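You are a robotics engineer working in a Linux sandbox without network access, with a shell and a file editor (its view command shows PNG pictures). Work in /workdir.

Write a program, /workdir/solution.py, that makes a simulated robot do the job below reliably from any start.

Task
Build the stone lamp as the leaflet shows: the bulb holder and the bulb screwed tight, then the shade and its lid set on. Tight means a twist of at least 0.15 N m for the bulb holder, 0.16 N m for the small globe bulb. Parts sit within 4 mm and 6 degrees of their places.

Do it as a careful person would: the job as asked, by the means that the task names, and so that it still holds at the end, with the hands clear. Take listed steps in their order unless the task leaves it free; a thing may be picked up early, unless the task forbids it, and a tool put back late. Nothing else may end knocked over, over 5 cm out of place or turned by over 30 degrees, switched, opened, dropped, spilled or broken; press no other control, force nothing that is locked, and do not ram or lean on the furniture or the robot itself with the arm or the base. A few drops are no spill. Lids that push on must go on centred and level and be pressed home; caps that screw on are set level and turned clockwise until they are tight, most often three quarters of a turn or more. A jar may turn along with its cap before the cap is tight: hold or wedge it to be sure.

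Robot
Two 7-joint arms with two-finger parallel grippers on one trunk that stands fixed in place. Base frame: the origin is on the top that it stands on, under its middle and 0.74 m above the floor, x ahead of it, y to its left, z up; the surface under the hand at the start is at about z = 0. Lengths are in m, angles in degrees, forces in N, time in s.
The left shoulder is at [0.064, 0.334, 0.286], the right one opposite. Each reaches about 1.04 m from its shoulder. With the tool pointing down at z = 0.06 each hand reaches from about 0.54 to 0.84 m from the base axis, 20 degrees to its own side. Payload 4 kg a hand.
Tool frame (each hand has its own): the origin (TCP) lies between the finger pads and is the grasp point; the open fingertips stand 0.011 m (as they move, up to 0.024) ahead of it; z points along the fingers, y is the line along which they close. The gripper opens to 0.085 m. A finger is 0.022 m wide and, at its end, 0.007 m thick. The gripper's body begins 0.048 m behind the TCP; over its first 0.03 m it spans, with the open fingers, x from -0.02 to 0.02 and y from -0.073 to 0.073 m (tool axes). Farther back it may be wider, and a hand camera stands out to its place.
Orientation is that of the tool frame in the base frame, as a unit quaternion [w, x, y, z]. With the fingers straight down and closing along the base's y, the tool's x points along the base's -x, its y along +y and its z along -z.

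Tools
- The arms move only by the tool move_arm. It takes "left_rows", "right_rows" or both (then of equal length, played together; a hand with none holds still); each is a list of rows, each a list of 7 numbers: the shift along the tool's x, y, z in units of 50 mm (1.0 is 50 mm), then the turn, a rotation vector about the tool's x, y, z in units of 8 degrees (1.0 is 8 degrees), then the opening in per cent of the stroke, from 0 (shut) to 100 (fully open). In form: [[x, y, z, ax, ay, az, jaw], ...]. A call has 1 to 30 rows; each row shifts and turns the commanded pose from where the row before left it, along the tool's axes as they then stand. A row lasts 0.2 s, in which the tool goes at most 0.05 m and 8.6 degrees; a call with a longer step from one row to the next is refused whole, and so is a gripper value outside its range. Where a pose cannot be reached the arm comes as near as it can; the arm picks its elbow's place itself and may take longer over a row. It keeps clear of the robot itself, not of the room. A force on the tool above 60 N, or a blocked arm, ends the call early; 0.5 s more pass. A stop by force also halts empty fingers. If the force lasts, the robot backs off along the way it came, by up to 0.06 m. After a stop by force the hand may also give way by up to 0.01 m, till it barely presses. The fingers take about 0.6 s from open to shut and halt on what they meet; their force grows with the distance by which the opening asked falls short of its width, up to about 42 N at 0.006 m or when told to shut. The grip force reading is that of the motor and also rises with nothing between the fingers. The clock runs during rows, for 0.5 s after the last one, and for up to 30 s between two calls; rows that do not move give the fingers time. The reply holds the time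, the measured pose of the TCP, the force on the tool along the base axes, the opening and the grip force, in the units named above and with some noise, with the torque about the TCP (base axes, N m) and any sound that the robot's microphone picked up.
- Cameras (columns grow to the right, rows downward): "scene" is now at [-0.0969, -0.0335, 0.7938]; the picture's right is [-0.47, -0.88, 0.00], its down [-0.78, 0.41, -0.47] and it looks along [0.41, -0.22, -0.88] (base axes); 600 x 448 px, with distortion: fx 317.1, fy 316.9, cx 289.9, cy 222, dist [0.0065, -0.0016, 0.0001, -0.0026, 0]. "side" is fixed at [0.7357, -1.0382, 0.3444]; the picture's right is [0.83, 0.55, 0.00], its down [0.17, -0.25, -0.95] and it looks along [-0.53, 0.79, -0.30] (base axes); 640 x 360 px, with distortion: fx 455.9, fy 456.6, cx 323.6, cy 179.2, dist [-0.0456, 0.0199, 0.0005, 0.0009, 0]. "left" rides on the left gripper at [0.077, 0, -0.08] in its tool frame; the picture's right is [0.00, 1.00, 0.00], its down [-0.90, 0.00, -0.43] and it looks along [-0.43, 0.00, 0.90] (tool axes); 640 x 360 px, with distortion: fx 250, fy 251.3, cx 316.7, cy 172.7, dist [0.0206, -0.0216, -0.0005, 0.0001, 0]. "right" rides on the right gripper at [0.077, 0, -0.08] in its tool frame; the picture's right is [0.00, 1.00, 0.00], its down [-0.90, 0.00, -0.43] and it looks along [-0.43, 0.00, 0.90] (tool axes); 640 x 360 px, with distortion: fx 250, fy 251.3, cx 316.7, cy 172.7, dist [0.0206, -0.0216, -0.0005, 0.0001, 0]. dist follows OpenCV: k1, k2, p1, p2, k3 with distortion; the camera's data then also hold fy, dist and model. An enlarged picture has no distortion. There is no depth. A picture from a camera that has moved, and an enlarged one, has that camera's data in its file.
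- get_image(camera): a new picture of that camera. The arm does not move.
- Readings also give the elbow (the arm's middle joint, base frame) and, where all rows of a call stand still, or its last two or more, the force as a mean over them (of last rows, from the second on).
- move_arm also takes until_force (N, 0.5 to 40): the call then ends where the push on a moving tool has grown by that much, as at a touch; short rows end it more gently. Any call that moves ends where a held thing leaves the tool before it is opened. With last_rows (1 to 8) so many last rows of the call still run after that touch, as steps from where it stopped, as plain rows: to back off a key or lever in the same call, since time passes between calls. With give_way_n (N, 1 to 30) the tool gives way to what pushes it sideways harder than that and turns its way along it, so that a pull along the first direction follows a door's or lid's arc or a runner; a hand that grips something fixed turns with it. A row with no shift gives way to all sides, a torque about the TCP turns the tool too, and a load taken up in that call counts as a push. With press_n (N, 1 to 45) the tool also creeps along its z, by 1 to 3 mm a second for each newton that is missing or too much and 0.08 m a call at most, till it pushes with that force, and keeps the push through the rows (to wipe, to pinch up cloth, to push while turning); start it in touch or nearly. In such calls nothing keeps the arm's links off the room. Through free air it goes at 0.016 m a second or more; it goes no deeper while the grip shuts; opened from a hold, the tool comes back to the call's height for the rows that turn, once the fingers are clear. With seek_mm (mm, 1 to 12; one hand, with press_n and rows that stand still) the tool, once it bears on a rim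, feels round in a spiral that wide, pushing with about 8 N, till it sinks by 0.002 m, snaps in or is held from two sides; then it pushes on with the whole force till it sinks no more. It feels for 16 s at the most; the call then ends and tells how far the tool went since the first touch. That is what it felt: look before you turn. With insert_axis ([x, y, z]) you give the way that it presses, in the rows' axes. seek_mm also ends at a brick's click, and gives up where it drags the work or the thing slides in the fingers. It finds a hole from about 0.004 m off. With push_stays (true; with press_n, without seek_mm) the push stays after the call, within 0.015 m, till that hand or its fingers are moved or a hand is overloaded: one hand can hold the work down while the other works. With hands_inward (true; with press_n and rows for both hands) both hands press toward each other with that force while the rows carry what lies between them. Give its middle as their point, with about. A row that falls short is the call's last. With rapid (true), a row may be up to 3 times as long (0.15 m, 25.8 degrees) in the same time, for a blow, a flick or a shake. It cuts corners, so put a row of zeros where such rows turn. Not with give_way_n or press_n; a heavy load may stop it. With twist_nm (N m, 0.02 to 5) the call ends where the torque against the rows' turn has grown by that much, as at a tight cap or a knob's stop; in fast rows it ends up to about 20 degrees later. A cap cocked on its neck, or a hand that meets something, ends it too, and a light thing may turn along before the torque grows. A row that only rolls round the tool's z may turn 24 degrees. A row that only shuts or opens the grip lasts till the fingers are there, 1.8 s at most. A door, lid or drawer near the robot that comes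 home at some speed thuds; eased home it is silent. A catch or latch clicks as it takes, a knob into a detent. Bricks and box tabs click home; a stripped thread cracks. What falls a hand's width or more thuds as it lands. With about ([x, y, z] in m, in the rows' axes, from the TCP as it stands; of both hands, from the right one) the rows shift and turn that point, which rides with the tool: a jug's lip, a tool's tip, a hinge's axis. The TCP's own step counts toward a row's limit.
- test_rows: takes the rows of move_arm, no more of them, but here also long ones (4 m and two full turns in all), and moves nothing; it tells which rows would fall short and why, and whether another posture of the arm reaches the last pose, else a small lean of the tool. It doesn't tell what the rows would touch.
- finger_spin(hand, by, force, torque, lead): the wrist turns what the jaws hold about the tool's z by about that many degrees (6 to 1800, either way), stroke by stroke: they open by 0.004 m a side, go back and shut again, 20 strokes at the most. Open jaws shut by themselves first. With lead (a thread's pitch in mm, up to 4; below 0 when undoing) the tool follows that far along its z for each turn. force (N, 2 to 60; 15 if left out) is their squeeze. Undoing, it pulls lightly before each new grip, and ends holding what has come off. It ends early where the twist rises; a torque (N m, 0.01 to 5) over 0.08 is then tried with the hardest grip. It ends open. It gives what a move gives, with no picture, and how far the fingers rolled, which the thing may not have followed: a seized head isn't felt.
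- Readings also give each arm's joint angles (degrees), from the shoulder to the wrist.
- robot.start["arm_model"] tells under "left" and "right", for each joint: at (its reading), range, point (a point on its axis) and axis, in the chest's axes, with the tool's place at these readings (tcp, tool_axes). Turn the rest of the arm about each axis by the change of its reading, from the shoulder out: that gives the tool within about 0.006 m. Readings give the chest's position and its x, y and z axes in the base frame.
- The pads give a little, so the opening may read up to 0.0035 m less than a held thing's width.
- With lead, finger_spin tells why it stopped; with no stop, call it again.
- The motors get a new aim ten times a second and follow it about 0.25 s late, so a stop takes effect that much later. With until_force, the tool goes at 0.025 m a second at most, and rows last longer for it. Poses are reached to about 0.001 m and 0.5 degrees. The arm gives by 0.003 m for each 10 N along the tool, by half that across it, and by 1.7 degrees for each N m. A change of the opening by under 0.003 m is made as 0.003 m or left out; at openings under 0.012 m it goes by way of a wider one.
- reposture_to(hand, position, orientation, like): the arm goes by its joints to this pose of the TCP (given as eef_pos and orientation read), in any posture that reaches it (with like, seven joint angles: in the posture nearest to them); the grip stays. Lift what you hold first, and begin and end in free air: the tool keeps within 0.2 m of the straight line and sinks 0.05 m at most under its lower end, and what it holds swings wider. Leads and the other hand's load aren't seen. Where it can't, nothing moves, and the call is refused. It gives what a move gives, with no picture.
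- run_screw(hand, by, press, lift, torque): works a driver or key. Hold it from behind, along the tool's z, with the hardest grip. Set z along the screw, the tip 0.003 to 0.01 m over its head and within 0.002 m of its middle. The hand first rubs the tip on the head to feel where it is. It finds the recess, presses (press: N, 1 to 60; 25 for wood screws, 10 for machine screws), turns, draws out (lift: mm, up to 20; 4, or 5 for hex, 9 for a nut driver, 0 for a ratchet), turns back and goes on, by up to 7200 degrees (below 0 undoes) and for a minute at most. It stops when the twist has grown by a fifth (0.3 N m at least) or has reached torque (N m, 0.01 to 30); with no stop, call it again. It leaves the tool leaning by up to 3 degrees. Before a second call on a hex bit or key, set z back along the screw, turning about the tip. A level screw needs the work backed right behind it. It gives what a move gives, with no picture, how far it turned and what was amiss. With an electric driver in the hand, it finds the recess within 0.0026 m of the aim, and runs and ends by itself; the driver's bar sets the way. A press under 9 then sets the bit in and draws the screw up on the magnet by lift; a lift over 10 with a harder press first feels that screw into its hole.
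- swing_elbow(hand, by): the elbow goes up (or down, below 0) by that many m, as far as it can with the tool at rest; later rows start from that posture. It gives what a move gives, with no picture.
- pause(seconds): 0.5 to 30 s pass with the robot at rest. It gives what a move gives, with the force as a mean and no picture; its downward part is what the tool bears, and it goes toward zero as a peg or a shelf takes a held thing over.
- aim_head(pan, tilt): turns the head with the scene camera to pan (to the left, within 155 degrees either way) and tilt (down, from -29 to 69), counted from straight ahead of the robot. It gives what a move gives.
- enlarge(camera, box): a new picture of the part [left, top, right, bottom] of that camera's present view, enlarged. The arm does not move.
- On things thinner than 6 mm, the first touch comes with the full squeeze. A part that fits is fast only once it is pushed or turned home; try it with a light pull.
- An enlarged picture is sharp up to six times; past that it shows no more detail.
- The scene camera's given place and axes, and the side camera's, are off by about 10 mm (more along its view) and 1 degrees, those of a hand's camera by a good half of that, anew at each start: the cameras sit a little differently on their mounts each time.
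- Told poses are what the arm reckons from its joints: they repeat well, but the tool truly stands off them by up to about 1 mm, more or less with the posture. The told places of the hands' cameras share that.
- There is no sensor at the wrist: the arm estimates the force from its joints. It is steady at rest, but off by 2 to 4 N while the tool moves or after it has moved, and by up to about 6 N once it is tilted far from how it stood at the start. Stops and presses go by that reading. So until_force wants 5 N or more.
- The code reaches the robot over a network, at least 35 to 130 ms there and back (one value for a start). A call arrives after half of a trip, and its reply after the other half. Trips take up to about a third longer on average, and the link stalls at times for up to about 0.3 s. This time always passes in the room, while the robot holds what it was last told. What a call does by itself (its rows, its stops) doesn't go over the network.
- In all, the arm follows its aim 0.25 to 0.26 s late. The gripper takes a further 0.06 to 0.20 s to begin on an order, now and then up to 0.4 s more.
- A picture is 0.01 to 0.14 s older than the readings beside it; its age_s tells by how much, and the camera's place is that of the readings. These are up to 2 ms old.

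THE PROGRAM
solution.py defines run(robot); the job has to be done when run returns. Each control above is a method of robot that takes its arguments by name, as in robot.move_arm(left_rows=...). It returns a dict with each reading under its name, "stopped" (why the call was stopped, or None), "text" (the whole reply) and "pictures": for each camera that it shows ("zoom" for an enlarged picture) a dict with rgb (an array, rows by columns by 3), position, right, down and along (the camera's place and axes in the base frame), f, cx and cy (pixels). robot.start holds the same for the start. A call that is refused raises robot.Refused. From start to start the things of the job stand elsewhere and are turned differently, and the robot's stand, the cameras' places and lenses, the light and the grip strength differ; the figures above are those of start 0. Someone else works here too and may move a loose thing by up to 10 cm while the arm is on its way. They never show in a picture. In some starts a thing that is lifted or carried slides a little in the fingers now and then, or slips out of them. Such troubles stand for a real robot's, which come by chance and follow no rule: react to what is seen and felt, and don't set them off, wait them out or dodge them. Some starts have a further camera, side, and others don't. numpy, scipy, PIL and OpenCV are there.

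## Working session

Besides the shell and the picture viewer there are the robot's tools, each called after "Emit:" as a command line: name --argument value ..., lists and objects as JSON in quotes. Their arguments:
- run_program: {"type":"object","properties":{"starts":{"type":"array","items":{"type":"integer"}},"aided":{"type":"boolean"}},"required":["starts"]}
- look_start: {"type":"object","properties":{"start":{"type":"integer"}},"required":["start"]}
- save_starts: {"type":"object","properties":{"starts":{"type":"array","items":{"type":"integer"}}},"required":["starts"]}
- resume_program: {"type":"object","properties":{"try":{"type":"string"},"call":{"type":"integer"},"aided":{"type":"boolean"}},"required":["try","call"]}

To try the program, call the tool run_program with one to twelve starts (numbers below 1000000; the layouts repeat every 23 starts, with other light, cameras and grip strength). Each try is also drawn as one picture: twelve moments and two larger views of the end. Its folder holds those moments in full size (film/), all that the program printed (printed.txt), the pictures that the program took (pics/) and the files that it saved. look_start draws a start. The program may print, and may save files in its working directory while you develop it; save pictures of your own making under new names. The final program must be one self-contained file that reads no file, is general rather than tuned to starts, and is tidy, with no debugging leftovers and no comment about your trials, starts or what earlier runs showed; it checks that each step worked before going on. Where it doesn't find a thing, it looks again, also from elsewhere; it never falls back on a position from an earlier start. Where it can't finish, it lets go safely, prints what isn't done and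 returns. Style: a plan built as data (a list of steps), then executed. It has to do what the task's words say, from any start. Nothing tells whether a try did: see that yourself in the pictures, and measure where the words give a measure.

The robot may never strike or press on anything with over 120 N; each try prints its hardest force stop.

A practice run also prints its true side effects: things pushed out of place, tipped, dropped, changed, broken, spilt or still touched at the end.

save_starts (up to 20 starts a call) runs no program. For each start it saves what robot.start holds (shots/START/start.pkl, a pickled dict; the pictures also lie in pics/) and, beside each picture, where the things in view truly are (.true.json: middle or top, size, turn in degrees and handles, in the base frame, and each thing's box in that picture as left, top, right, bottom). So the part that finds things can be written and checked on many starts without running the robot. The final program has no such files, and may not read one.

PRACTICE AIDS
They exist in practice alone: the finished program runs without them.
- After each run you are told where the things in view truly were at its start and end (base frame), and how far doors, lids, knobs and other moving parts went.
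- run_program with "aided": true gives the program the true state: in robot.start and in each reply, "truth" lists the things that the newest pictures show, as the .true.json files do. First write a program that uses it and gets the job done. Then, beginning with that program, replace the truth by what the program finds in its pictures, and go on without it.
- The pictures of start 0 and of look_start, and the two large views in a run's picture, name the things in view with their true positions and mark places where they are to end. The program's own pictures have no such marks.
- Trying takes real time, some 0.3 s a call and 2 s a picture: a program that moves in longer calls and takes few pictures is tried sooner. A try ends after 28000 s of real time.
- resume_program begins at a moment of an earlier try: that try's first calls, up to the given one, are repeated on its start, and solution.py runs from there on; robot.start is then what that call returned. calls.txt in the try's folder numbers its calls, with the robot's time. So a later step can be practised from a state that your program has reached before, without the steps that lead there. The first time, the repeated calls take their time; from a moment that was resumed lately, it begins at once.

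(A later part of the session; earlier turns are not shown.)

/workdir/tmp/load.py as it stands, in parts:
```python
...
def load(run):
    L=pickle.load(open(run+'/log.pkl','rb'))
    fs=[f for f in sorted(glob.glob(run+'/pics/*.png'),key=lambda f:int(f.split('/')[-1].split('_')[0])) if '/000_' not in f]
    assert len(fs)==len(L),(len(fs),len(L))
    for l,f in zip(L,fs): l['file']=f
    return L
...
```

```bash
cd /workdir && cat src/a_geometry.py src/b_shapes.py
```

```text
"""Builds the stone lamp: stones and spacers onto the rod, then holder, bulb, shade and lid.

All lengths are in metres and all angles in degrees, except in the profiles (millimetres).
"""
from dataclasses import dataclass, field
from itertools import product

import cv2
import numpy as np
from scipy.spatial.transform import Rotation

UP = np.array([0.0, 0.0, 1.0])


class Trouble(Exception):
    """A step did not work out; the message says what was seen or felt."""


# ----------------------------------------------------------------------------- geometry

def unit(v):
    return v / (np.linalg.norm(v, axis=-1, keepdims=True) + 1e-12)


def turn(vector):
    return Rotation.from_rotvec(vector).as_matrix()


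def rot_z(degrees):
    c, s = np.cos(np.radians(degrees)), np.sin(np.radians(degrees))
    return np.array([[c, -s, 0], [s, c, 0], [0, 0, 1]])


def rot_y(degrees):
    c, s = np.cos(np.radians(degrees)), np.sin(np.radians(degrees))
    return np.array([[c, 0, s], [0, 1, 0], [-s, 0, c]])


def angle_between(a, b):
    return float(np.degrees(np.arccos(np.clip(unit(a) @ unit(b), -1, 1))))


def wrap(degrees):
    return (degrees + 180) % 360 - 180


def upright_on(axis):
    """The smallest rotation that takes the vertical to this axis."""
    hinge = np.cross(UP, axis)
    if np.linalg.norm(hinge) < 1e-9:
        return np.eye(3) if axis[2] > 0 else rot_y(180)
    return turn(unit(hinge) * np.radians(angle_between(UP, axis)))


def direction(heading, lean):
    """The unit vector that leans from the vertical toward a compass heading."""
    return rot_z(heading) @ rot_y(lean) @ UP


def downward(heading, lean=0.0):
    """Tool orientation: fingers down, camera toward the heading; a lean lifts the camera."""
    return rot_z(heading) @ np.diag([1.0, -1.0, -1.0]) @ rot_y(lean)


@dataclass
class Pose:
    p: np.ndarray
    R: np.ndarray = field(default_factory=lambda: np.eye(3))

    def __matmul__(self, other):
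        return Pose(self.p + self.R @ other.p, self.R @ other.R)

    @property
    def axis(self):
        return self.R[:, 2]

    @property
    def tilt(self):
        return angle_between(self.axis, UP)

    def inverse(self):
        return Pose(-self.R.T @ self.p, self.R.T)

    def outward(self, points):
        return points @ self.R.T + self.p

    def inward(self, points):
        return (points - self.p) @ self.R

    def shifted(self, shift):
        return Pose(self.p + shift, self.R)

    def raised(self, height):
        return self.shifted(height * UP)

    def toward(self, other, share):
        swing = Rotation.from_matrix(self.R.T @ other.R).as_rotvec()
        return Pose(self.p + share * (other.p - self.p), self.R @ turn(share * swing))

    def gap(self, other):
        """Distance and angle to another pose."""
        swing = Rotation.from_matrix(self.R.T @ other.R).magnitude()
        return float(np.linalg.norm(other.p - self.p)), float(np.degrees(swing))


def box_distance(points, middle, half):
    """Signed distance of points from boxes that lie along the axes."""
    q = np.abs(points - middle) - half
    return np.linalg.norm(np.maximum(q, 0), axis=-1) + np.minimum(q.max(axis=-1), 0)


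# ----------------------------------------------------------------------------- the parts

class Shape:
    """A turned part. The profile lists (radius, height) counter-clockwise from the underside;
    a third entry marks a corner that shows as a line even where it is no outline."""

    CELL = 0.0001

    def __init__(self, paint, profile, flips=False):
        self.paint, self.flips = paint, flips
        self.corners = np.array([c[:2] for c in profile], float) / 1000
        self.sharp = np.array([len(c) > 2 for c in profile])
        self.radius, self.height = self.corners.max(axis=0)
        self.size = float(np.hypot(2 * self.radius, self.height))
        self.sides = np.roll(self.corners, -1, axis=0) - self.corners
        self.normals = unit(self.sides[:, ::-1] * [1, -1])
        solid = np.zeros((int(self.height / self.CELL) + 9, int(self.radius / self.CELL) + 9), np.uint8)
        cv2.fillPoly(solid, [np.round(self.corners / self.CELL + [0, 4]).astype(np.int32)], 1)
        self.core = cv2.erode(solid, np.ones((5, 5), np.uint8), borderType=cv2.BORDER_REPLICATE) > 0
        self.skin = self._skin()

    def _skin(self, spacing=0.005):
        rings = []
        for corner, side in zip(self.corners, self.sides):
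            for share in np.arange(0, 1, spacing / max(np.linalg.norm(side), spacing)):
                r, z = corner + share * side
                a = np.linspace(0, 2 * np.pi, max(1, int(2.4 * np.pi * r / spacing)), endpoint=False)
                rings.append(np.column_stack([r * np.cos(a), r * np.sin(a), z + 0 * a]))
        return np.vstack(rings)

    def middle(self, pose):
        return pose.p + pose.axis * self.height / 2

    def lowest(self, pose):
        upness = pose.axis[2]
        return pose.p[2] + np.min(self.corners @ [-np.sqrt(max(0, 1 - upness ** 2)), upness])

    def blocks(self, points, rays):
        """Whether rays from these points run through the part (its own frame)."""
        steps = np.concatenate([np.arange(0.0006, 0.005, 0.0007), np.arange(0.005, self.size, 0.0018)])
        q = points[:, None] + steps[:, None] * rays[:, None]
        row = np.clip((q[..., 2] / self.CELL + 4.5).astype(int), 0, self.core.shape[0] - 1)
        col = np.minimum((np.hypot(q[..., 0], q[..., 1]) / self.CELL + 0.5).astype(int), self.core.shape[1] - 1)
        return self.core[row, col].any(axis=1)

    def lines(self, eye, spacing):
        """Points of the lines seen from the eye, the direction across each line, and which of
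        the points lie on the outline against the background (all in the part's frame)."""
        far, facing = np.hypot(eye[0], eye[1]) + 1e-9, np.arctan2(eye[1], eye[0])
        counts = np.where(self.corners[:, 0] > 0, np.maximum(12, 2 * np.pi * self.corners[:, 0] / spacing), 0).astype(int)
        ring = np.repeat(np.arange(len(counts)), counts)
        around = np.concatenate([(np.arange(n) + 0.5) * 2 * np.pi / n for n in counts if n])
        sight = np.column_stack([far * np.cos(around), np.full(len(ring), eye[2])]) - self.corners[ring]
        after, before = self.normals[ring], self.normals[ring - 1]
        shows_after, shows_before = (sight * after).sum(1) > 0, (sight * before).sum(1) > 0
        bulges = before[:, 0] * after[:, 1] > before[:, 1] * after[:, 0]
        rim = (shows_after != shows_before) & bulges
        keep = rim | (shows_after & shows_before & self.sharp[ring])
        spots, angles, rims = [self.corners[ring][keep]], [around[keep]], [rim[keep]]
        normals, slopes = [(after + before)[keep]], [np.zeros((keep.sum(), 2))]
        for corner, side, normal in zip(self.corners, self.sides, self.normals):
            n = int(np.linalg.norm(side) / spacing)
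            cosine = (corner @ normal - normal[1] * eye[2]) / (normal[0] * far + 1e-12)
            if n and normal[0] > 0 and corner[0] > 0 and abs(cosine) < 1:
                spots.append(np.tile(corner + np.outer((np.arange(n) + 0.5) / n, side), (2, 1)))
                angles.append(np.repeat([np.arccos(cosine), -np.arccos(cosine)], n))
                rims.append(np.ones(2 * n, bool))
                normals.append(np.tile(normal, (2 * n, 1)))
                slopes.append(np.tile(side, (2 * n, 1)))
        a, rim, slopes = np.concatenate(angles) + facing, np.concatenate(rims), np.vstack(slopes)

        def spun(rz):
            return np.column_stack([rz[:, 0] * np.cos(a), rz[:, 0] * np.sin(a), rz[:, 1]])

        points = spun(np.vstack(spots))
        along = np.where(slopes.any(axis=1)[:, None], spun(slopes), np.column_stack([-np.sin(a), np.cos(a), 0 * a]))
        rays = unit(eye - points)
        across = unit(np.cross(rays, along))
        across *= np.where((across * spun(np.vstack(normals))).sum(1) < 0, -1, 1)[:, None]
        seen = ~self.blocks(points, rays)
        points, across, rays, rim = points[seen], across[seen], rays[seen], rim[seen]
        return points, across, rim & ~self.blocks(points + 0.0006 * across, -rays)


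def ring(paint, radius, height, round_off, bore, chamfer):
    """A ring with rounded outer edges and a chamfered bore."""
    a = np.radians([0, 30, 60, 90])
    low = [(radius - round_off * (1 - np.sin(t)), round_off * (1 - np.cos(t))) for t in a]
    high = [(r, height - z) for r, z in low[::-1]]
    inner = [(bore + chamfer, height, 1), (bore, height - chamfer, 1), (bore, chamfer, 1), (bore + chamfer, 0, 1)]
    return Shape(paint, low + high + inner, flips=True)


STONES = {"green": 29, "red": 27, "blue": 25, "yellow": 23, "purple": 21, "white": 19}
SHAPES = {f"{colour} stone": ring(colour, radius, 13, 2.5, 5.4, 0.7) for colour, radius in STONES.items()}
SHAPES.update({
    "spacer": ring("brass", 11, 9, 0.8, 5.5, 0.8),
    "holder": Shape("brass", [(5.3, 0, 1), (29.5, 0), (29.5, 3, 1), (25.2, 3), (25.2, 9.5, 1), (23.8, 11), (13.6, 11),
                              (14, 19), (14, 31), (13.6, 35.4), (12.6, 36.4, 1), (7, 36.4, 1), (5.8, 35.2, 1),
                              (5.8, 20)]),
    "bulb": Shape("white", [(0, 0), (2.5, 0), (5.2, 2.8), (5.2, 15), (11.3, 19), (11.5, 28), (16.3, 35), (16.3, 47),
                            (8, 56.5), (0, 58)]),
    "shade": Shape("amber", [(25.5, 0, 1), (29, 0, 1), (29, 78, 1), (25.5, 78, 1)], flips=True),
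    "lid": Shape("brass", [(0, 0), (23.4, 0), (25, 1.5, 1), (25, 7), (29, 7), (29, 8.8), (4, 14), (4, 16.5),
                           (7.8, 18.7), (7.8, 26.5), (6.2, 28.2, 1), (0, 28.2)]),
    "base": Shape("base", [(0, 0), (64, 0), (65, 2), (65, 11), (62, 14), (57, 15), (53, 22, 1), (20, 22), (20, 25, 1),
                           (4.9, 25), (4.9, 158.2), (4, 160, 1), (0, 160)]),
})
```

```bash
cd /workdir && cat src/c_vision.py src/d_hand.py
```

```text
# ----------------------------------------------------------------------------- seeing

def ramp(x, low, high):
    return np.clip((x - low) / (high - low), 0, 1)


def tones(rgb, grey, floor=6.0):
    """Lightness, warmth and goldenness, all counted from the board's grey. Shadows leave the
    last two nearly alone; wood is warm but not golden, brass is both."""
    r, g, b = np.moveaxis(np.log(rgb + floor) - np.log(grey + floor), -1, 0)
    return (r + g + b) / 3, r - b, g - b - 0.62 * (r - b)


def paint_share(paint, light, warm, gold):
    """How well pixels match a paint, from 0 to 1."""
    if paint in ("brass", "yellow"):
        return ramp(gold, 0.05, 0.11) * ramp(warm, 0.25, 0.5)
    if paint == "amber":
        return ramp(warm, 1.05, 1.3) * ramp(gold, -0.4, -0.3)
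    if paint == "green":
        return ramp(gold, 0.15, 0.3) * ramp(warm, 0.25, 0.0)
    if paint == "red":
        return ramp(gold, -0.2, -0.35) * ramp(warm, 0.35, 0.6) * ramp(light, -1.5, -1.2)
    if paint == "blue":
        return ramp(warm, -0.25, -0.45) * ramp(gold, -0.22, -0.12)
    if paint == "purple":
        return ramp(gold, -0.12, -0.25) * ramp(warm, 0.2, 0.0)
    if paint == "white":
        return ramp(np.abs(gold), 0.1, 0.06) * ramp(np.abs(warm - 0.1), 0.45, 0.3) * ramp(light + 2 * np.minimum(warm, 0.2), 0.3, 0.6)
    brown = ramp(gold, -0.02, -0.06) * ramp(warm, 0.15, 0.3) * ramp(light, 0.1, -0.2)
    return np.maximum(brown, paint_share("brass", light, warm, gold))


class View:
    """One picture, with the camera's pose, and the tool and jaws that may hide things in it."""

    def __init__(self, picture, grey, mount=None, tool=None, opening=0.0):
        axes = np.column_stack([picture[key] for key in ("right", "down", "along")])
        self.told = Pose(np.array(picture["position"], float), Rotation.from_matrix(axes).as_matrix())
        self.mount = mount or Pose(np.zeros(3))
        self.f, self.centre = picture["f"], np.array([picture["cx"], picture["cy"]])
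        self.rgb = cv2.GaussianBlur(np.asarray(picture["rgb"], np.float32), (0, 0), 0.8)
        self.grey, self.tool, self.opening = np.asarray(grey, np.float32), tool, opening
        self.cache = {}

    @property
    def camera(self):
        return self.told @ self.mount

    def project(self, points):
        q = self.camera.inward(points)
        return self.centre + self.f * q[..., :2] / np.maximum(q[..., 2:], 1e-3)

    def ground(self, pixel, height):
        """The point at this height that a pixel shows."""
        ray = self.camera.R @ np.append((np.asarray(pixel) - self.centre) / self.f, 1)
        return self.camera.p + ray * (height - self.camera.p[2]) / min(ray[2], -1e-3)

    def shows(self, points, margin=0.0015):
        """Which points lie in the picture and are not behind the fingers."""
        uv = self.project(points)
        inside = ((uv > 2) & (uv < np.array(self.rgb.shape[1::-1]) - 3)).all(axis=-1)
        if self.tool is None:
            return inside
        eye = self.tool.inward(self.camera.p)
        rays = self.tool.inward(points) - eye
        rays[np.abs(rays) < 1e-9] = 1e-9
        for middle, half in zip(*finger_boxes(self.opening)):
            ends = (middle - eye - half - margin) / rays, (middle - eye + half + margin) / rays
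            enter, leave = np.minimum(*ends).max(axis=-1), np.maximum(*ends).min(axis=-1)
            inside &= (enter > leave) | (enter > 1.2)
        return inside

    def sample(self, image, points):
        uv = self.project(points).astype(np.float32)
        return cv2.remap(image, uv[..., 0], uv[..., 1], cv2.INTER_LINEAR, borderMode=cv2.BORDER_REPLICATE)

    def paint(self, paint):
        if paint not in self.cache:
            self.cache[paint] = paint_share(paint, *tones(self.rgb, self.grey)).astype(np.float32)
        return self.cache[paint]

    def layers(self, paint, pixels):
        """Tones and the paint's share as one image, smoothed for steps of so many pixels."""
        blur = int(np.log2(max(pixels, 1)) + 0.5)
        if (paint, blur) not in self.cache:
            light, warm, gold = tones(self.rgb, self.grey, 20.0)
            image = np.dstack([0.7 * light, warm, 3.5 * gold, self.paint(paint)]).astype(np.float32)
            self.cache[paint, blur] = cv2.GaussianBlur(image, (0, 0), 0.5 * 2 ** blur) if blur else image
        return self.cache[paint, blur]


def find_edges(view, paint, points, across, outline, reach):
    """For each point of a line, how far across it the picture's edge lies, and how plain it is."""
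    pixel = np.median(view.camera.inward(points)[:, 2]) / view.f
    step = max(pixel * 0.8, reach / 9)
    count = max(3, int(round(reach / step)))
    steps = np.arange(-count - 1, count + 2)
    strip = view.sample(view.layers(paint, step / pixel), points[:, None] + (steps * step)[:, None] * across[:, None])
    change = strip[:, 2:] - strip[:, :-2]
    contrast = np.linalg.norm(change[..., :3], axis=-1)
    plain = contrast / (contrast + 0.1)
    plain[outline] = 0.6 * plain[outline] + 0.5 * np.clip(-2 * change[outline, :, 3], -0.5, 1)
    inner = contrast[:, 1:-1]
    peaks = (inner >= contrast[:, :-2]) & (inner >= contrast[:, 2:])
    merit = peaks * np.maximum(plain[:, 1:-1], 0) * (1 - 0.5 * (steps[2:-2] / count) ** 2)
    rows, best = np.arange(len(points)), merit.argmax(axis=1)
    before, at, after = (contrast[rows, best + k] for k in range(3))
    fine = np.clip(0.5 * (after - before) / np.maximum(2 * at - before - after, 1e-6), -0.5, 0.5)
    return (steps[2:-2][best] + fine) * step, (peaks * np.maximum(plain[:, 1:-1], 0))[rows, best], pixel


def match(shape, pose, view, reach, spacing, hidden=None):
    """Pairs the part's lines with the picture's edges: points, directions, offsets, weights."""
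    points, across, outline = shape.lines(pose.inward(view.camera.p), spacing)
    points, across = pose.outward(points), across @ pose.R.T
    seen = view.shows(points)
    if hidden is not None:
        seen &= ~hidden(view, points)
    if seen.sum() < 8:
        return np.zeros((0, 3)), np.zeros((0, 3)), np.zeros(0), np.zeros(0), 0.001
    points, across, outline = points[seen], across[seen], outline[seen]
    offsets, plain, pixel = find_edges(view, shape.paint, points, across, outline, reach)
    return points, across, offsets, plain * np.where(outline, 1.0, 0.6), pixel


def solve(rows, offsets, weights, reach, firm_rows, firm_offsets):
    """Robust least squares over the edges, together with some firm equations."""
    step = np.zeros(rows.shape[1])
    for width in (0.8, 0.4, 0.25):
        w = weights / (1 + ((offsets - rows @ step) / (width * reach)) ** 2) ** 2
        step = np.linalg.solve(rows.T @ (rows * w[:, None]) + firm_rows.T @ firm_rows,
                               rows.T @ (w * offsets) + firm_rows.T @ firm_offsets)
    return step


COARSE = (0.007, 0.004, 0.0025, 0.0015)
FINE = (0.002, 0.0012, 0.0008, 0.0006, 0.0006)


def fit(shape, pose, views, reaches, floor=None, level=False, hidden=None):
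    """Moves the pose till the part's lines lie on the pictures' edges. With a floor, the part
    rests on that height; a level part keeps its axis."""
    for reach in reaches:
        spacing = shape.radius / (5 if reach > 0.002 else 10)
        found = [match(shape, pose, view, reach, spacing, hidden) for view in views]
        points, across, offsets, weights = (np.concatenate([f[k] for f in found]) for k in range(4))
        middle = shape.middle(pose)
        rows = np.hstack([across, np.cross(points - middle, across) @ pose.R[:, :2] / shape.radius])
        firm = np.diag([0.1, 0.1, 0.1] + [1e3 if level else 0.3] * 2)
        wanted = np.zeros(5)
        if floor is not None:
            firm[2, 2], wanted[2] = 30, 30 * (floor - shape.lowest(pose))
        step = solve(rows, offsets, weights, reach, firm, wanted)
        R = turn(pose.R[:, :2] @ step[3:] / shape.radius) @ pose.R
        pose = Pose(middle + step[:3] - R[:, 2] * shape.height / 2, R)
    return pose


def silhouette(shape, pose, view):
    """The pixels that the part covers."""
    a = np.linspace(0, 2 * np.pi, 32, endpoint=False)
    r, z = shape.corners.T[:, :, None]
    rings = view.project(pose.outward(np.stack([r * np.cos(a), r * np.sin(a), z + 0 * a], axis=-1)))
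    rings = np.clip(np.round(rings), -5000, 5000).astype(np.int32)
    mask = np.zeros(view.rgb.shape[:2], np.uint8)
    for pair in zip(rings, np.roll(rings, 1, axis=0)):
        cv2.fillConvexPoly(mask, cv2.convexHull(np.vstack(pair)), 1)
    return mask > 0


def agreement(shape, pose, views, hidden=None):
    """How well the part's lines lie on edges in the pictures, from 0 to about 1."""
    scores = []
    for view in views:
        _, _, offsets, weights, pixel = match(shape, pose, view, 0.001, shape.radius / 10, hidden)
        scores.append(np.sum(weights / (1 + (offsets / (0.00025 + 0.6 * pixel)) ** 2)) / max(len(weights), 40))
    return float(np.mean(scores))


def resting(shape, view, pixel, axis, floor):
    """The pose with this axis that rests on the floor and shows its middle at the pixel."""
    pose = Pose(np.zeros(3), upright_on(axis))
    rise = shape.middle(pose)[2] - shape.lowest(pose)
    return pose.shifted(view.ground(pixel, floor + rise) - shape.middle(pose))


# ----------------------------------------------------------------------------- the hand's shape

STROKE = 0.085


def fingertip(opening):
    """How far the fingertips stand ahead of the TCP; the fingers swing on 57 mm links."""
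    return np.sqrt(0.057 ** 2 - (opening / 2 - 0.006) ** 2) - 0.0327


def as_boxes(spans):
    spans = np.array(spans, float)
    return (spans[:, ::2] + spans[:, 1::2]) / 2, np.abs(spans[:, 1::2] - spans[:, ::2]) / 2


def finger_boxes(opening):
    """Pads, their backs and the knuckles in the tool frame, as middles and half sizes."""
    tip, y = fingertip(opening), opening / 2
    spans = []
    for s in (1, -1):
        spans += [(-0.011, 0.011, s * y, s * (y + 0.007), tip - 0.038, tip),
                  (-0.008, 0.008, s * y, s * (y + 0.014), tip - 0.038, tip - 0.006),
                  (-0.014, 0.014, s * y, s * (y + 0.022), tip - 0.048, tip - 0.034),
                  (-0.019, 0.019, s * (y + 0.001), s * (0.044 + 0.37 * opening), tip - 0.066, tip - 0.042),
                  (-0.02, 0.02, s * 0.02, s * 0.073, -0.098, tip - 0.06)]
    return as_boxes(spans)
```

```bash
cd /workdir && cat src/probe_lib.py tmp/t1.py tmp/t2.py tmp/load.py tmp/lst.py tmp/mont.py
```

```text
import time, pickle
import numpy as np
from scipy.spatial.transform import Rotation as Rot
def quat(R):
    x,y,z,w=Rot.from_matrix(R).as_quat(); return [float(w),float(x),float(y),float(z)]
def mat(q): return Rot.from_quat([q[1],q[2],q[3],q[0]]).as_matrix()
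def rz(a): return Rot.from_euler('z',a,degrees=True).as_matrix()
def ry(a): return Rot.from_euler('y',a,degrees=True).as_matrix()
def down(yaw,tilt=0):
    """yaw: compass direction of the camera side; tilt>0 lifts the camera."""
    return rz(yaw)@np.diag([1.,-1,-1])@ry(tilt)
def pose(r,h): return np.array(r[h+'_eef_pos']),mat(r[h+'_orientation'])
def rows(p,R,p1,R1,jaw,step=0.04,ang=8.):
    w=Rot.from_matrix(R.T@R1).as_rotvec()
    n=int(max(1,np.ceil(np.linalg.norm(p1-p)/step),np.ceil(np.degrees(np.linalg.norm(w))/ang)))
    out=[]
    for i in range(n):
        Ri=R@Rot.from_rotvec(w*i/n).as_matrix()
        out.append([*(Ri.T@(p1-p)/n/.05),*(np.degrees(w)/n/8),jaw])
    return [[float(v) for v in r] for r in out]
SIDE={'left':1,'right':-1}
def ik(h,p,R):
    s=SIDE[h]; S=np.array([.06,.33*s,.2858]); W=p-.3095*R[:,2]-S
    d=np.linalg.norm(W); a,b=.4208,.3143
    c=(d*d-a*a-b*b)/(2*a*b)
    if abs(c)>1: return None
    j4=np.degrees(np.arccos(c)); az=np.degrees(np.arctan2(W[1],W[0]))
    j2=np.degrees(np.arccos(W[2]/d)-np.arcsin(b*np.sin(np.radians(j4))/d))
    M=(rz(az)@ry(j2+j4)).T@R@rz(180)
    e=Rot.from_matrix(M).as_euler('ZYZ',degrees=True)
    wr=lambda x:(x+180)%360-180
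    if abs(e[0])>90: e=np.array([wr(e[0]+180),-e[1],wr(e[2]+180)])
    return [float(v) for v in (-s*az,j2,0,j4,s*e[0],e[1],s*e[2])]
CAM=np.array([.077,0,-.08])
class B:
    def __init__(s,robot): s.r=robot; s.st=dict(robot.start); s.log=[]
    def upd(s,r):
        s.st.update({k:v for k,v in r.items() if k!='pictures'})
        if r.get('stopped'): print('STOPPED',r['stopped'])
        return r
    def jump(s,h,p,R):
        p=np.array(p,float)
        return s.upd(s.r.reposture_to(hand=h,position=[float(v) for v in p],orientation=quat(R),like=ik(h,p,R)))
    def line(s,h,p1,R1=None,jaw=100,step=.04,**kw):
        p,R=pose(s.st,h); rs=rows(p,R,np.array(p1,float),R if R1 is None else R1,jaw,step)
        for i in range(0,len(rs),30): r=s.upd(s.r.move_arm(**{h+'_rows':rs[i:i+30]},**kw))
        return r
    def park(s,h):
        k=SIDE[h]; p,R=pose(s.st,h)
        if p[2]<.36: s.line(h,[p[0],p[1],.37])
        s.jump(h,[.14,.56*k,.42],down(70*k))
    def still(s): return s.upd(s.r.pause(seconds=.5))
    def shot(s,cam,box=None,tag=''):
        r=s.r.get_image(camera=cam) if box is None else s.r.enlarge(camera=cam,box=[float(v) for v in box])
        p=list(r['pictures'].values())[0]
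        s.log.append(dict(tag=tag,cam=cam,box=box,pic={k:v for k,v in p.items() if k!='rgb'},truth=r.get('truth'),st={k:v for k,v in s.st.items() if k.startswith(('left','right'))}))
        return p
    def zoom_at(s,cam,P,k,tag=''):
        p,R=pose(s.st,cam); c=p+R@CAM; al=R@np.array([-.431,0,.9023]); ri=R[:,1]; dn=np.cross(al,ri); d=np.array(P)-c
        u=316.7+250*(d@ri)/(d@al); v=172.7+250*(d@dn)/(d@al); w,h=320/k,180/k
        u=np.clip(u,w,640-w); v=np.clip(v,h,360-h)
        return s.shot(cam,[u-w,v-h,u+w,v+h],tag)
    def save(s): pickle.dump(s.log,open('log.pkl','wb'))
import sys,time; sys.path.insert(0,'tmp')
from load import load,img
for f in ('a_geometry','b_shapes','c_vision','d_hand'): exec(open(f'src/{f}.py').read())
def things(l):
    T=l['truth']; return T['things'] if isinstance(T,dict) else T
def kind(n): return {'brass spacer':'spacer','bulb holder':'holder','small globe bulb':'bulb','amber lamp shade':'shade','brass shade lid':'lid','lamp base':'base'}.get(n,n.replace(' disc',''))
def toolpose(l):
    h=l['cam']; q=l['st'][h+'_orientation']; return Pose(np.array(l['st'][h+'_eef_pos']),Rotation.from_quat([*q[1:],q[0]]).as_matrix())
def view(l,grey,mount=None):
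    p=dict(l['pic']); p['rgb']=img(l)[...,::-1]
    if l['cam']=='scene': return View(p,grey)
    return View(p,grey,mount,toolpose(l),l['st'][l['cam']+'_opening'])
def greyof(L,h):
    l=[l for l in L if l['tag']=='tile' and l['cam']==h]
    px=np.vstack([img(k)[::4,::4,::-1].reshape(-1,3) for k in l]).astype(float)
    lg=np.log(px+6); m=(np.abs(lg[:,0]-lg[:,2])<.2)&(px[:,1]>55)&(px[:,1]<150)
    return np.median(px[m],0)
def draw(v,shape,pose,im=None,col=None):
    im=np.clip(v.rgb[...,::-1]*1.2,0,255).astype('u1').copy() if im is None else im
    P,A,O=shape.lines(pose.inward(v.camera.p),shape.radius/10); P=pose.outward(P); s=v.shows(P)
    for q,o in zip(v.project(P)[s],O[s]): cv2.circle(im,(int(round(q[0]*16)),int(round(q[1]*16))),20,col or ((0,255,0) if o else (255,0,255)),-1,cv2.LINE_AA,4)
    return im
def sheet(ims,cols,out='tmp/a.png'):
    while len(ims)%cols: ims.append(ims[0]*0)
    cv2.imwrite(out,np.vstack([np.hstack(ims[i:i+cols]) for i in range(0,len(ims),cols)]))
exec(open('tmp/t1.py').read())
import collections
st=collections.defaultdict(list)
for s in range(12):
    L=load(f'runs/009_start{s}'); G={h:greyof(L,h) for h in ('left','right')}
    for l in L:
        if l['box'] is None or l['tag']=='tile': continue
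        v=view(l,G[l['cam']]); T=[t for t in things(l) if t['name']==l['tag']]
        if not T: continue
        t=min(T,key=lambda t:np.linalg.norm(v.project(np.array(t['centre']))-[320,180]))
        k=kind(t['name']); c=v.project(np.array(t['centre'])); rad=SHAPES[k].radius*v.f/.47
        yy,xx=np.mgrid[:360,:640]; d=np.hypot(xx-c[0],yy-c[1]); m=(d<.7*rad)&(d>.4*rad)
        st[k].append([np.median(x[m]) for x in tones(v.rgb,v.grey)])
for k,a in st.items():
    a=np.array(a); print(f'{k:14s}',*[np.round(np.percentile(a[:,i],[0,15,50,85,100]),2) for i in range(3)])
import pickle,glob,cv2,numpy as np
from scipy.spatial.transform import Rotation as Rot
def load(run):
    L=pickle.load(open(run+'/log.pkl','rb'))
    fs=[f for f in sorted(glob.glob(run+'/pics/*.png'),key=lambda f:int(f.split('/')[-1].split('_')[0])) if '/000_' not in f]
    assert len(fs)==len(L),(len(fs),len(L))
    for l,f in zip(L,fs): l['file']=f
    return L
def img(l): return cv2.imread(l['file'])
def proj(p,P):
    d=P-p['position']; z=d@p['along']; return np.stack([p['cx']+p['f']*(d@p['right'])/z,p['cy']+p['f']*(d@p['down'])/z],-1)
def rect(l,O,A,B,ar,br,res,grid=10):
    a=np.arange(ar[0],ar[1],res); b=np.arange(br[1],br[0],-res)
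    P=np.array(O)+a[None,:,None]*1e-3*np.array(A)+b[:,None,None]*1e-3*np.array(B)
    uv=proj(l['pic'],P).astype('f4'); im=cv2.remap(img(l),uv[...,0],uv[...,1],cv2.INTER_CUBIC)
    im=(255*(im/255.)**.7).astype('u1'); ov=im.copy()
    for v in range(int(np.ceil(ar[0]/grid))*grid,int(ar[1]),grid):
        x=int(round((v-ar[0])/res)); cv2.line(ov,(x,0),(x,len(b)),(255,255,0) if v else (0,0,255),1); cv2.putText(im,str(v),(x+1,10),0,.33,(0,0,255),1); cv2.putText(ov,str(v),(x+1,10),0,.33,(0,0,255),1)
    for v in range(int(np.ceil(br[0]/grid))*grid,int(br[1]),grid):
        y=int(round((br[1]-v)/res)); cv2.line(ov,(0,y),(len(a),y),(255,255,0) if v else (0,0,255),1); cv2.putText(im,str(v),(0,y-1),0,.33,(0,0,255),1);cv2.putText(ov,str(v),(0,y-1),0,.33,(0,0,255),1)
    return cv2.addWeighted(im,.7,ov,.3,0)
import json,glob,pickle,sys
for s in map(int,sys.argv[1:]):
    seen={}
    for f in sorted(glob.glob(f'shots/{s}/pics/*.true.json')):
        for t in json.load(open(f))['things']:
            seen[(t['name'],tuple(t['centre']))]=t
    d=pickle.load(open(f'shots/{s}/start.pkl','rb'))
    print('==',s,'L',d['left_eef_pos'],'R',d['right_eef_pos'],d['head pan, tilt'],d['chest position'],list(d['pictures']))
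    print('   '+'; '.join(f"{t['name'].replace(' stone disc','').replace('brass ','').replace('small globe ','').replace('amber lamp ','')} {t['centre'][0]:.2f},{t['centre'][1]:.2f},{t['centre'][2]:.3f}"+(f" T{t['tilt']}" if t['tilt'] else '')+(f" Y{t['yaw']}" if 'leaf' in t['name'] else '') for k,t in sorted(seen.items())))
import sys,cv2,numpy as np
# mont.py out cols width files...
out,cols,w=sys.argv[1],int(sys.argv[2]),int(sys.argv[3])
ims=[]
for f in sys.argv[4:]:
    i=cv2.imread(f); h=int(w*360/640); s=min(w/i.shape[1],h/i.shape[0]); i=cv2.resize(i,None,fx=s,fy=s,interpolation=cv2.INTER_AREA if s<1 else cv2.INTER_CUBIC)
    c=np.zeros((h,w,3),np.uint8); c[:i.shape[0],:i.shape[1]]=i[:h,:w]; cv2.putText(c,f.split('/')[-1][:-4],(3,14),0,.45,(0,255,255),1); ims.append(c)
while len(ims)%cols: ims.append(ims[0]*0)
cv2.imwrite(out,np.vstack([np.hstack(ims[i:i+cols]) for i in range(0,len(ims),cols)]))
```

View /workdir/start0/pics/000_scene.png

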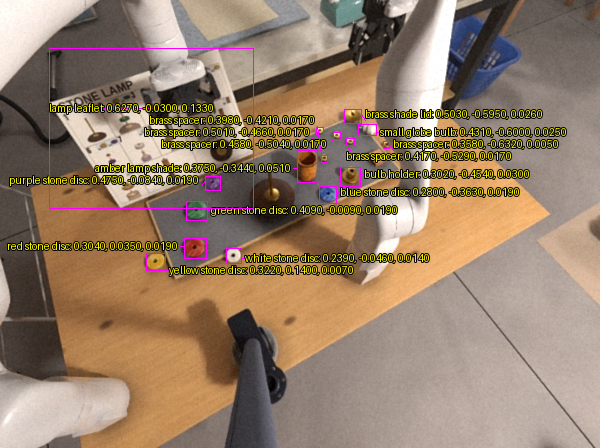

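```bash
cd /workdir && cat solution.py && ls runs/009_start0 runs/009_start0/pics | head -70 && python tmp/lst.py 0
```

```text
import time, pickle
import numpy as np
from scipy.spatial.transform import Rotation as Rot
def quat(R):
    x,y,z,w=Rot.from_matrix(R).as_quat(); return [float(w),float(x),float(y),float(z)]
def mat(q): return Rot.from_quat([q[1],q[2],q[3],q[0]]).as_matrix()
def rz(a): return Rot.from_euler('z',a,degrees=True).as_matrix()
def ry(a): return Rot.from_euler('y',a,degrees=True).as_matrix()
def down(yaw,tilt=0):
    """yaw: compass direction of the camera side; tilt>0 lifts the camera."""
    return rz(yaw)@np.diag([1.,-1,-1])@ry(tilt)
def pose(r,h): return np.array(r[h+'_eef_pos']),mat(r[h+'_orientation'])
def rows(p,R,p1,R1,jaw,step=0.04,ang=8.):
    w=Rot.from_matrix(R.T@R1).as_rotvec()
    n=int(max(1,np.ceil(np.linalg.norm(p1-p)/step),np.ceil(np.degrees(np.linalg.norm(w))/ang)))
    out=[]
    for i in range(n):
        Ri=R@Rot.from_rotvec(w*i/n).as_matrix()
        out.append([*(Ri.T@(p1-p)/n/.05),*(np.degrees(w)/n/8),jaw])
    return [[float(v) for v in r] for r in out]
SIDE={'left':1,'right':-1}
def ik(h,p,R):
    s=SIDE[h]; S=np.array([.06,.33*s,.2858]); W=p-.3095*R[:,2]-S
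    d=np.linalg.norm(W); a,b=.4208,.3143
    c=(d*d-a*a-b*b)/(2*a*b)
    if abs(c)>1: return None
    j4=np.degrees(np.arccos(c)); az=np.degrees(np.arctan2(W[1],W[0]))
    j2=np.degrees(np.arccos(W[2]/d)-np.arcsin(b*np.sin(np.radians(j4))/d))
    M=(rz(az)@ry(j2+j4)).T@R@rz(180)
    e=Rot.from_matrix(M).as_euler('ZYZ',degrees=True)
    wr=lambda x:(x+180)%360-180
    if abs(e[0])>90: e=np.array([wr(e[0]+180),-e[1],wr(e[2]+180)])
    return [float(v) for v in (-s*az,j2,0,j4,s*e[0],e[1],s*e[2])]
CAM=np.array([.077,0,-.08])
class B:
    def __init__(s,robot): s.r=robot; s.st=dict(robot.start); s.log=[]
    def upd(s,r):
        s.st.update({k:v for k,v in r.items() if k!='pictures'})
        if r.get('stopped'): print('STOPPED',r['stopped'])
        return r
    def jump(s,h,p,R):
        p=np.array(p,float)
        return s.upd(s.r.reposture_to(hand=h,position=[float(v) for v in p],orientation=quat(R),like=ik(h,p,R)))
    def line(s,h,p1,R1=None,jaw=100,step=.04,**kw):
        p,R=pose(s.st,h); rs=rows(p,R,np.array(p1,float),R if R1 is None else R1,jaw,step)
        for i in range(0,len(rs),30): r=s.upd(s.r.move_arm(**{h+'_rows':rs[i:i+30]},**kw))
        return r
    def park(s,h):
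        k=SIDE[h]; p,R=pose(s.st,h)
        if p[2]<.36: s.line(h,[p[0],p[1],.37])
        s.jump(h,[.14,.56*k,.42],down(70*k))
    def still(s): return s.upd(s.r.pause(seconds=.5))
    def shot(s,cam,box=None,tag=''):
        r=s.r.get_image(camera=cam) if box is None else s.r.enlarge(camera=cam,box=[float(v) for v in box])
        p=list(r['pictures'].values())[0]
        s.log.append(dict(tag=tag,cam=cam,box=box,pic={k:v for k,v in p.items() if k!='rgb'},truth=r.get('truth'),st={k:v for k,v in s.st.items() if k.startswith(('left','right'))}))
        return p
    def zoom_at(s,cam,P,k,tag=''):
        p,R=pose(s.st,cam); c=p+R@CAM; al=R@np.array([-.431,0,.9023]); ri=R[:,1]; dn=np.cross(al,ri); d=np.array(P)-c
        u=316.7+250*(d@ri)/(d@al); v=172.7+250*(d@dn)/(d@al); w,h=320/k,180/k
        u=np.clip(u,w,640-w); v=np.clip(v,h,360-h)
        return s.shot(cam,[u-w,v-h,u+w,v+h],tag)
    def save(s): pickle.dump(s.log,open('log.pkl','wb'))
def run(robot):
    b=B(robot)
    T=robot.start['truth']; T=T['things'] if isinstance(T,dict) else T
    lf=[t for t in T if 'leaflet' in t['name']]
    ho=[t for t in T if 'holder' in t['name']][0]['centre']
    bx,by=(lf[0]['centre'][0]-.25,lf[0]['centre'][1]-.22) if lf else (ho[0]+.085,ho[1]+.17)
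    for h in SIDE:
        p,R=pose(b.st,h); b.line(h,[p[0],p[1],.40])
    order=['left','right'] if b.st['right_eef_pos'][1]<-.3 else ['right','left']
    for h in order: b.jump(h,[.42,.25*SIDE[h],.45],down(0))
    b.upd(robot.aim_head(pan=0,tilt=62)); b.still()
    for h in SIDE: b.shot(h,tag='over')
    b.shot('scene',tag='scene')
    order=['left','right'] if by>0 else ['right','left']
    for h in order: b.jump(h,[bx+.11,by+.22*SIDE[h],.38],down(0))
    b.still()
    for h in SIDE:
        for x in (80,320):
            for y in (0,115):
                b.shot(h,[x-8,y,x+248,y+144],'tile')
    for h in SIDE:
        for t in T:
            c=np.array(t['centre'])
            if 'leaf' not in t['name'] and (c[1]-by)*SIDE[h]>-.02: b.zoom_at(h,c,6,t['name'])
    b.save()
runs/009_start0:
calls.txt
film
film.png
log.pkl
pics
printed.txt
solution.py

runs/009_start0/pics:
000_left.json
000_left.png
000_right.json
000_right.png
000_scene.json
000_scene.png
000_side.json
000_side.png
009_left.json
009_left.png
010_right.json
010_right.png
011_scene.json
011_scene.png
016_zoom.json
016_zoom.png
017_zoom.json
017_zoom.png
018_zoom.json
018_zoom.png
019_zoom.json
019_zoom.png
020_zoom.json
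020_zoom.png
021_zoom.json
021_zoom.png
022_zoom.json
022_zoom.png
023_zoom.json
023_zoom.png
024_zoom.json
024_zoom.png
025_zoom.json
025_zoom.png
026_zoom.json
026_zoom.png
027_zoom.json
027_zoom.png
028_zoom.json
028_zoom.png
029_zoom.json
029_zoom.png
030_zoom.json
030_zoom.png
031_zoom.json
031_zoom.png
032_zoom.json
032_zoom.png
033_zoom.json
033_zoom.png
034_zoom.json
034_zoom.png
035_zoom.json
035_zoom.png
036_zoom.json
036_zoom.png
037_zoom.json
037_zoom.png
038_zoom.json
038_zoom.png
== 0 L [0.4511, -0.0885, 0.2926] R [0.4739, -0.5842, 0.2631] [-28.0, 62.0] [-0.0002, 0.0, 0.2858] ['scene', 'right', 'left', 'side']
   shade 0.38,-0.34,0.051; blue 0.28,-0.36,0.019; shade lid 0.50,-0.59,0.026; spacer 0.36,-0.63,0.005; spacer 0.40,-0.42,0.017; spacer 0.42,-0.53,0.017; spacer 0.46,-0.50,0.017; spacer 0.50,-0.47,0.017; bulb holder 0.30,-0.45,0.030; green 0.41,-0.01,0.019; lamp leaflet 0.63,-0.03,0.133 Y-90.0; purple 0.47,-0.08,0.019; red 0.30,0.04,0.019; bulb 0.43,-0.60,0.025 T75; white 0.24,-0.05,0.014 T25; yellow 0.32,0.14,0.007
```

```bash
cd /workdir && python - <<'E'
import sys; sys.path.insert(0,'tmp')
from load import load
L=load('runs/009_start0')
for l in L[:1]+L[3:5]+L[-3:]:
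    T=l['truth']; print(l['tag'], type(T), list(T) if isinstance(T,dict) else len(T))
seen={}
for l in L:
    T=l['truth']; T=T['things'] if isinstance(T,dict) else T
    for t in T: seen[(t['name'],tuple(t['centre']))]=t
for t in seen.values(): print({k:v for k,v in t.items() if k!='box'})
E
cat runs/008_start0/solution.py | sed -n '/^def run/,$p'; cat runs/008_start0/printed.txt | head -20
```

```text
over <class 'list'> 16
tile <class 'list'> 16
tile <class 'list'> 16
brass shade lid <class 'list'> 16
bulb holder <class 'list'> 16
small globe bulb <class 'list'> 16
{'name': 'green stone disc', 'centre': [0.409, -0.009, 0.019], 'size': [0.058, 0.058, 0.013], 'yaw': -180.0, 'tilt': 0, 'foot_top_z': [0.012, 0.025]}
{'name': 'brass spacer', 'centre': [0.458, -0.504, 0.017], 'size': [0.022, 0.022, 0.009], 'yaw': -87.0, 'tilt': 0, 'foot_top_z': [0.012, 0.021]}
{'name': 'red stone disc', 'centre': [0.304, 0.035, 0.019], 'size': [0.054, 0.054, 0.013], 'yaw': -160.0, 'tilt': 0, 'foot_top_z': [0.012, 0.025]}
{'name': 'brass spacer', 'centre': [0.417, -0.529, 0.017], 'size': [0.022, 0.022, 0.009], 'yaw': 83.0, 'tilt': 0, 'foot_top_z': [0.012, 0.021]}
{'name': 'blue stone disc', 'centre': [0.28, -0.363, 0.019], 'size': [0.05, 0.05, 0.013], 'yaw': -167.0, 'tilt': 0, 'foot_top_z': [0.012, 0.025]}
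{'name': 'brass spacer', 'centre': [0.501, -0.466, 0.017], 'size': [0.022, 0.022, 0.009], 'yaw': -122.0, 'tilt': 0, 'foot_top_z': [0.012, 0.021]}
{'name': 'yellow stone disc', 'centre': [0.322, 0.14, 0.007], 'size': [0.046, 0.046, 0.013], 'yaw': -10.0, 'tilt': 0, 'foot_top_z': [0.0, 0.013]}
{'name': 'brass spacer', 'centre': [0.398, -0.421, 0.017], 'size': [0.022, 0.022, 0.009], 'yaw': 121.0, 'tilt': 0, 'foot_top_z': [0.012, 0.021]}
{'name': 'purple stone disc', 'centre': [0.475, -0.084, 0.019], 'size': [0.042, 0.042, 0.013], 'yaw': -130.0, 'tilt': 0, 'foot_top_z': [0.012, 0.025]}
{'name': 'brass spacer', 'centre': [0.358, -0.632, 0.005], 'size': [0.022, 0.022, 0.009], 'yaw': 119.0, 'tilt': 0, 'foot_top_z': [0.0, 0.009]}
{'name': 'white stone disc', 'centre': [0.239, -0.046, 0.014], 'size': [0.038, 0.038, 0.013], 'yaw': 131.0, 'tilt': 25, 'foot_top_z': [-0.003, 0.031]}
{'name': 'amber lamp shade', 'centre': [0.375, -0.344, 0.051], 'size': [0.058, 0.058, 0.078], 'yaw': 177.0, 'tilt': 0, 'foot_top_z': [0.012, 0.09]}
{'name': 'brass shade lid', 'centre': [0.503, -0.595, 0.026], 'size': [0.058, 0.058, 0.028], 'yaw': -30.0, 'tilt': 0, 'foot_top_z': [0.012, 0.04]}
{'name': 'bulb holder', 'centre': [0.302, -0.454, 0.03], 'size': [0.059, 0.059, 0.036], 'yaw': 170.0, 'tilt': 0, 'foot_top_z': [0.012, 0.048]}
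{'name': 'small globe bulb', 'centre': [0.431, -0.6, 0.025], 'size': [0.033, 0.033, 0.058], 'yaw': -3.0, 'tilt': 75, 'foot_top_z': [-0.001, 0.051]}
{'name': 'lamp base', 'centre': [0.345, -0.215, 0.092], 'size': [0.13, 0.13, 0.16], 'yaw': -90.0, 'tilt': 0, 'foot_top_z': [0.012, 0.172]}
{'name': 'lamp leaflet', 'centre': [0.627, -0.03, 0.133], 'size': [0.42, 0.193, 0.265], 'yaw': -90.0, 'tilt': 0, 'foot_top_z': [0.0, 0.265]}
def run(robot):
    b=B(robot)
    b.line('left',[.45,0,.37]); b.line('right',[.42,-.55,.37])
    b.jump('left',[.36,.0,.395],down(90,-64.5))
    def jaw(j): b.upd(robot.move_arm(right_rows=[[0,0,0,0,0,0,j]]))
    for name,xy,z,op,yaw in (('spacer',(.501,-.466),.042,40,0),('bulb',(.4305,-.595),.046,60,90)):
        b.jump('right',[*xy,.3],down(yaw)); jaw(op)
        b.line('right',[*xy,z+.10],jaw=op); b.still()
        b.zoom_at('right',[*xy,.02],4 if name!='spacer' else 6,name+'_above')
        if name=='bulb':
            b.line('right',[*xy,z+.10],down(yaw,25),jaw=op); b.still();b.zoom_at('right',[*xy,.02],4,'bulb_top')
            b.line('right',[*xy,.3],down(yaw),jaw=op)
            break
        b.line('right',[*xy,z],jaw=op); jaw(0); b.still()
        print(name,b.st['right_opening'],b.st['right_gripper_force'],b.st['right_eef_pos'],b.st['right_mean force'])
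        b.line('right',[*xy,.3],jaw=0); b.still(); print(b.st['right_mean force'])
        b.zoom_at('right',[*xy,.277],6,name+'_held')
        b.jump('right',[.36,-.16,.36+z-.02],down(90)); b.still()
        b.zoom_at('left',[.36,-.16,.36],6,name+'_side')
        b.line('right',[.36,-.16,.36+z-.02],down(90,40),jaw=0); b.still()
        b.zoom_at('left',np.array([.36,-.16,.36+z-.02])+down(90,40)[:,2]*(z-.02),6,name+'_under')
        b.jump('right',[*xy,.3],down(yaw)); b.line('right',[*xy,z+.001],jaw=0); jaw(op); b.line('right',[*xy,.3],jaw=op)
    b.jump('left',[.345,-.02,.3],down(90,-64.5))
    b.line('left',[.345,-.17,.207]); b.still(); b.zoom_at('left',[.345,-.215,.162],6,'rodtop')
    b.line('left',[.345,-.02,.207]); b.line('left',[.39,-.07,.1]); b.still(); b.zoom_at('left',[.345,-.215,.035],3,'base'); b.shot('left')
    b.zoom_at('left',[.28,-.363,.02],6,'disc')
    b.line('left',[.39,-.02,.3])
    b.jump('left',[.34,.1,.3],down(0))
    b.line('left',[.304,.035,.135]); b.still(); b.zoom_at('left',[.304,.035,.02],4,'red_above')
    b.line('left',[.304,.035,.135],down(0,25)); b.still(); b.zoom_at('left',[.304,.035,.02],4,'red_top')
    b.line('left',[.304,.035,.3],down(0))
    b.save()
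spacer 0.022 42.0 [0.5017, -0.466, 0.0417] [-0.11, -1.89, -0.6]
[0.49, -0.93, 0.21]
```

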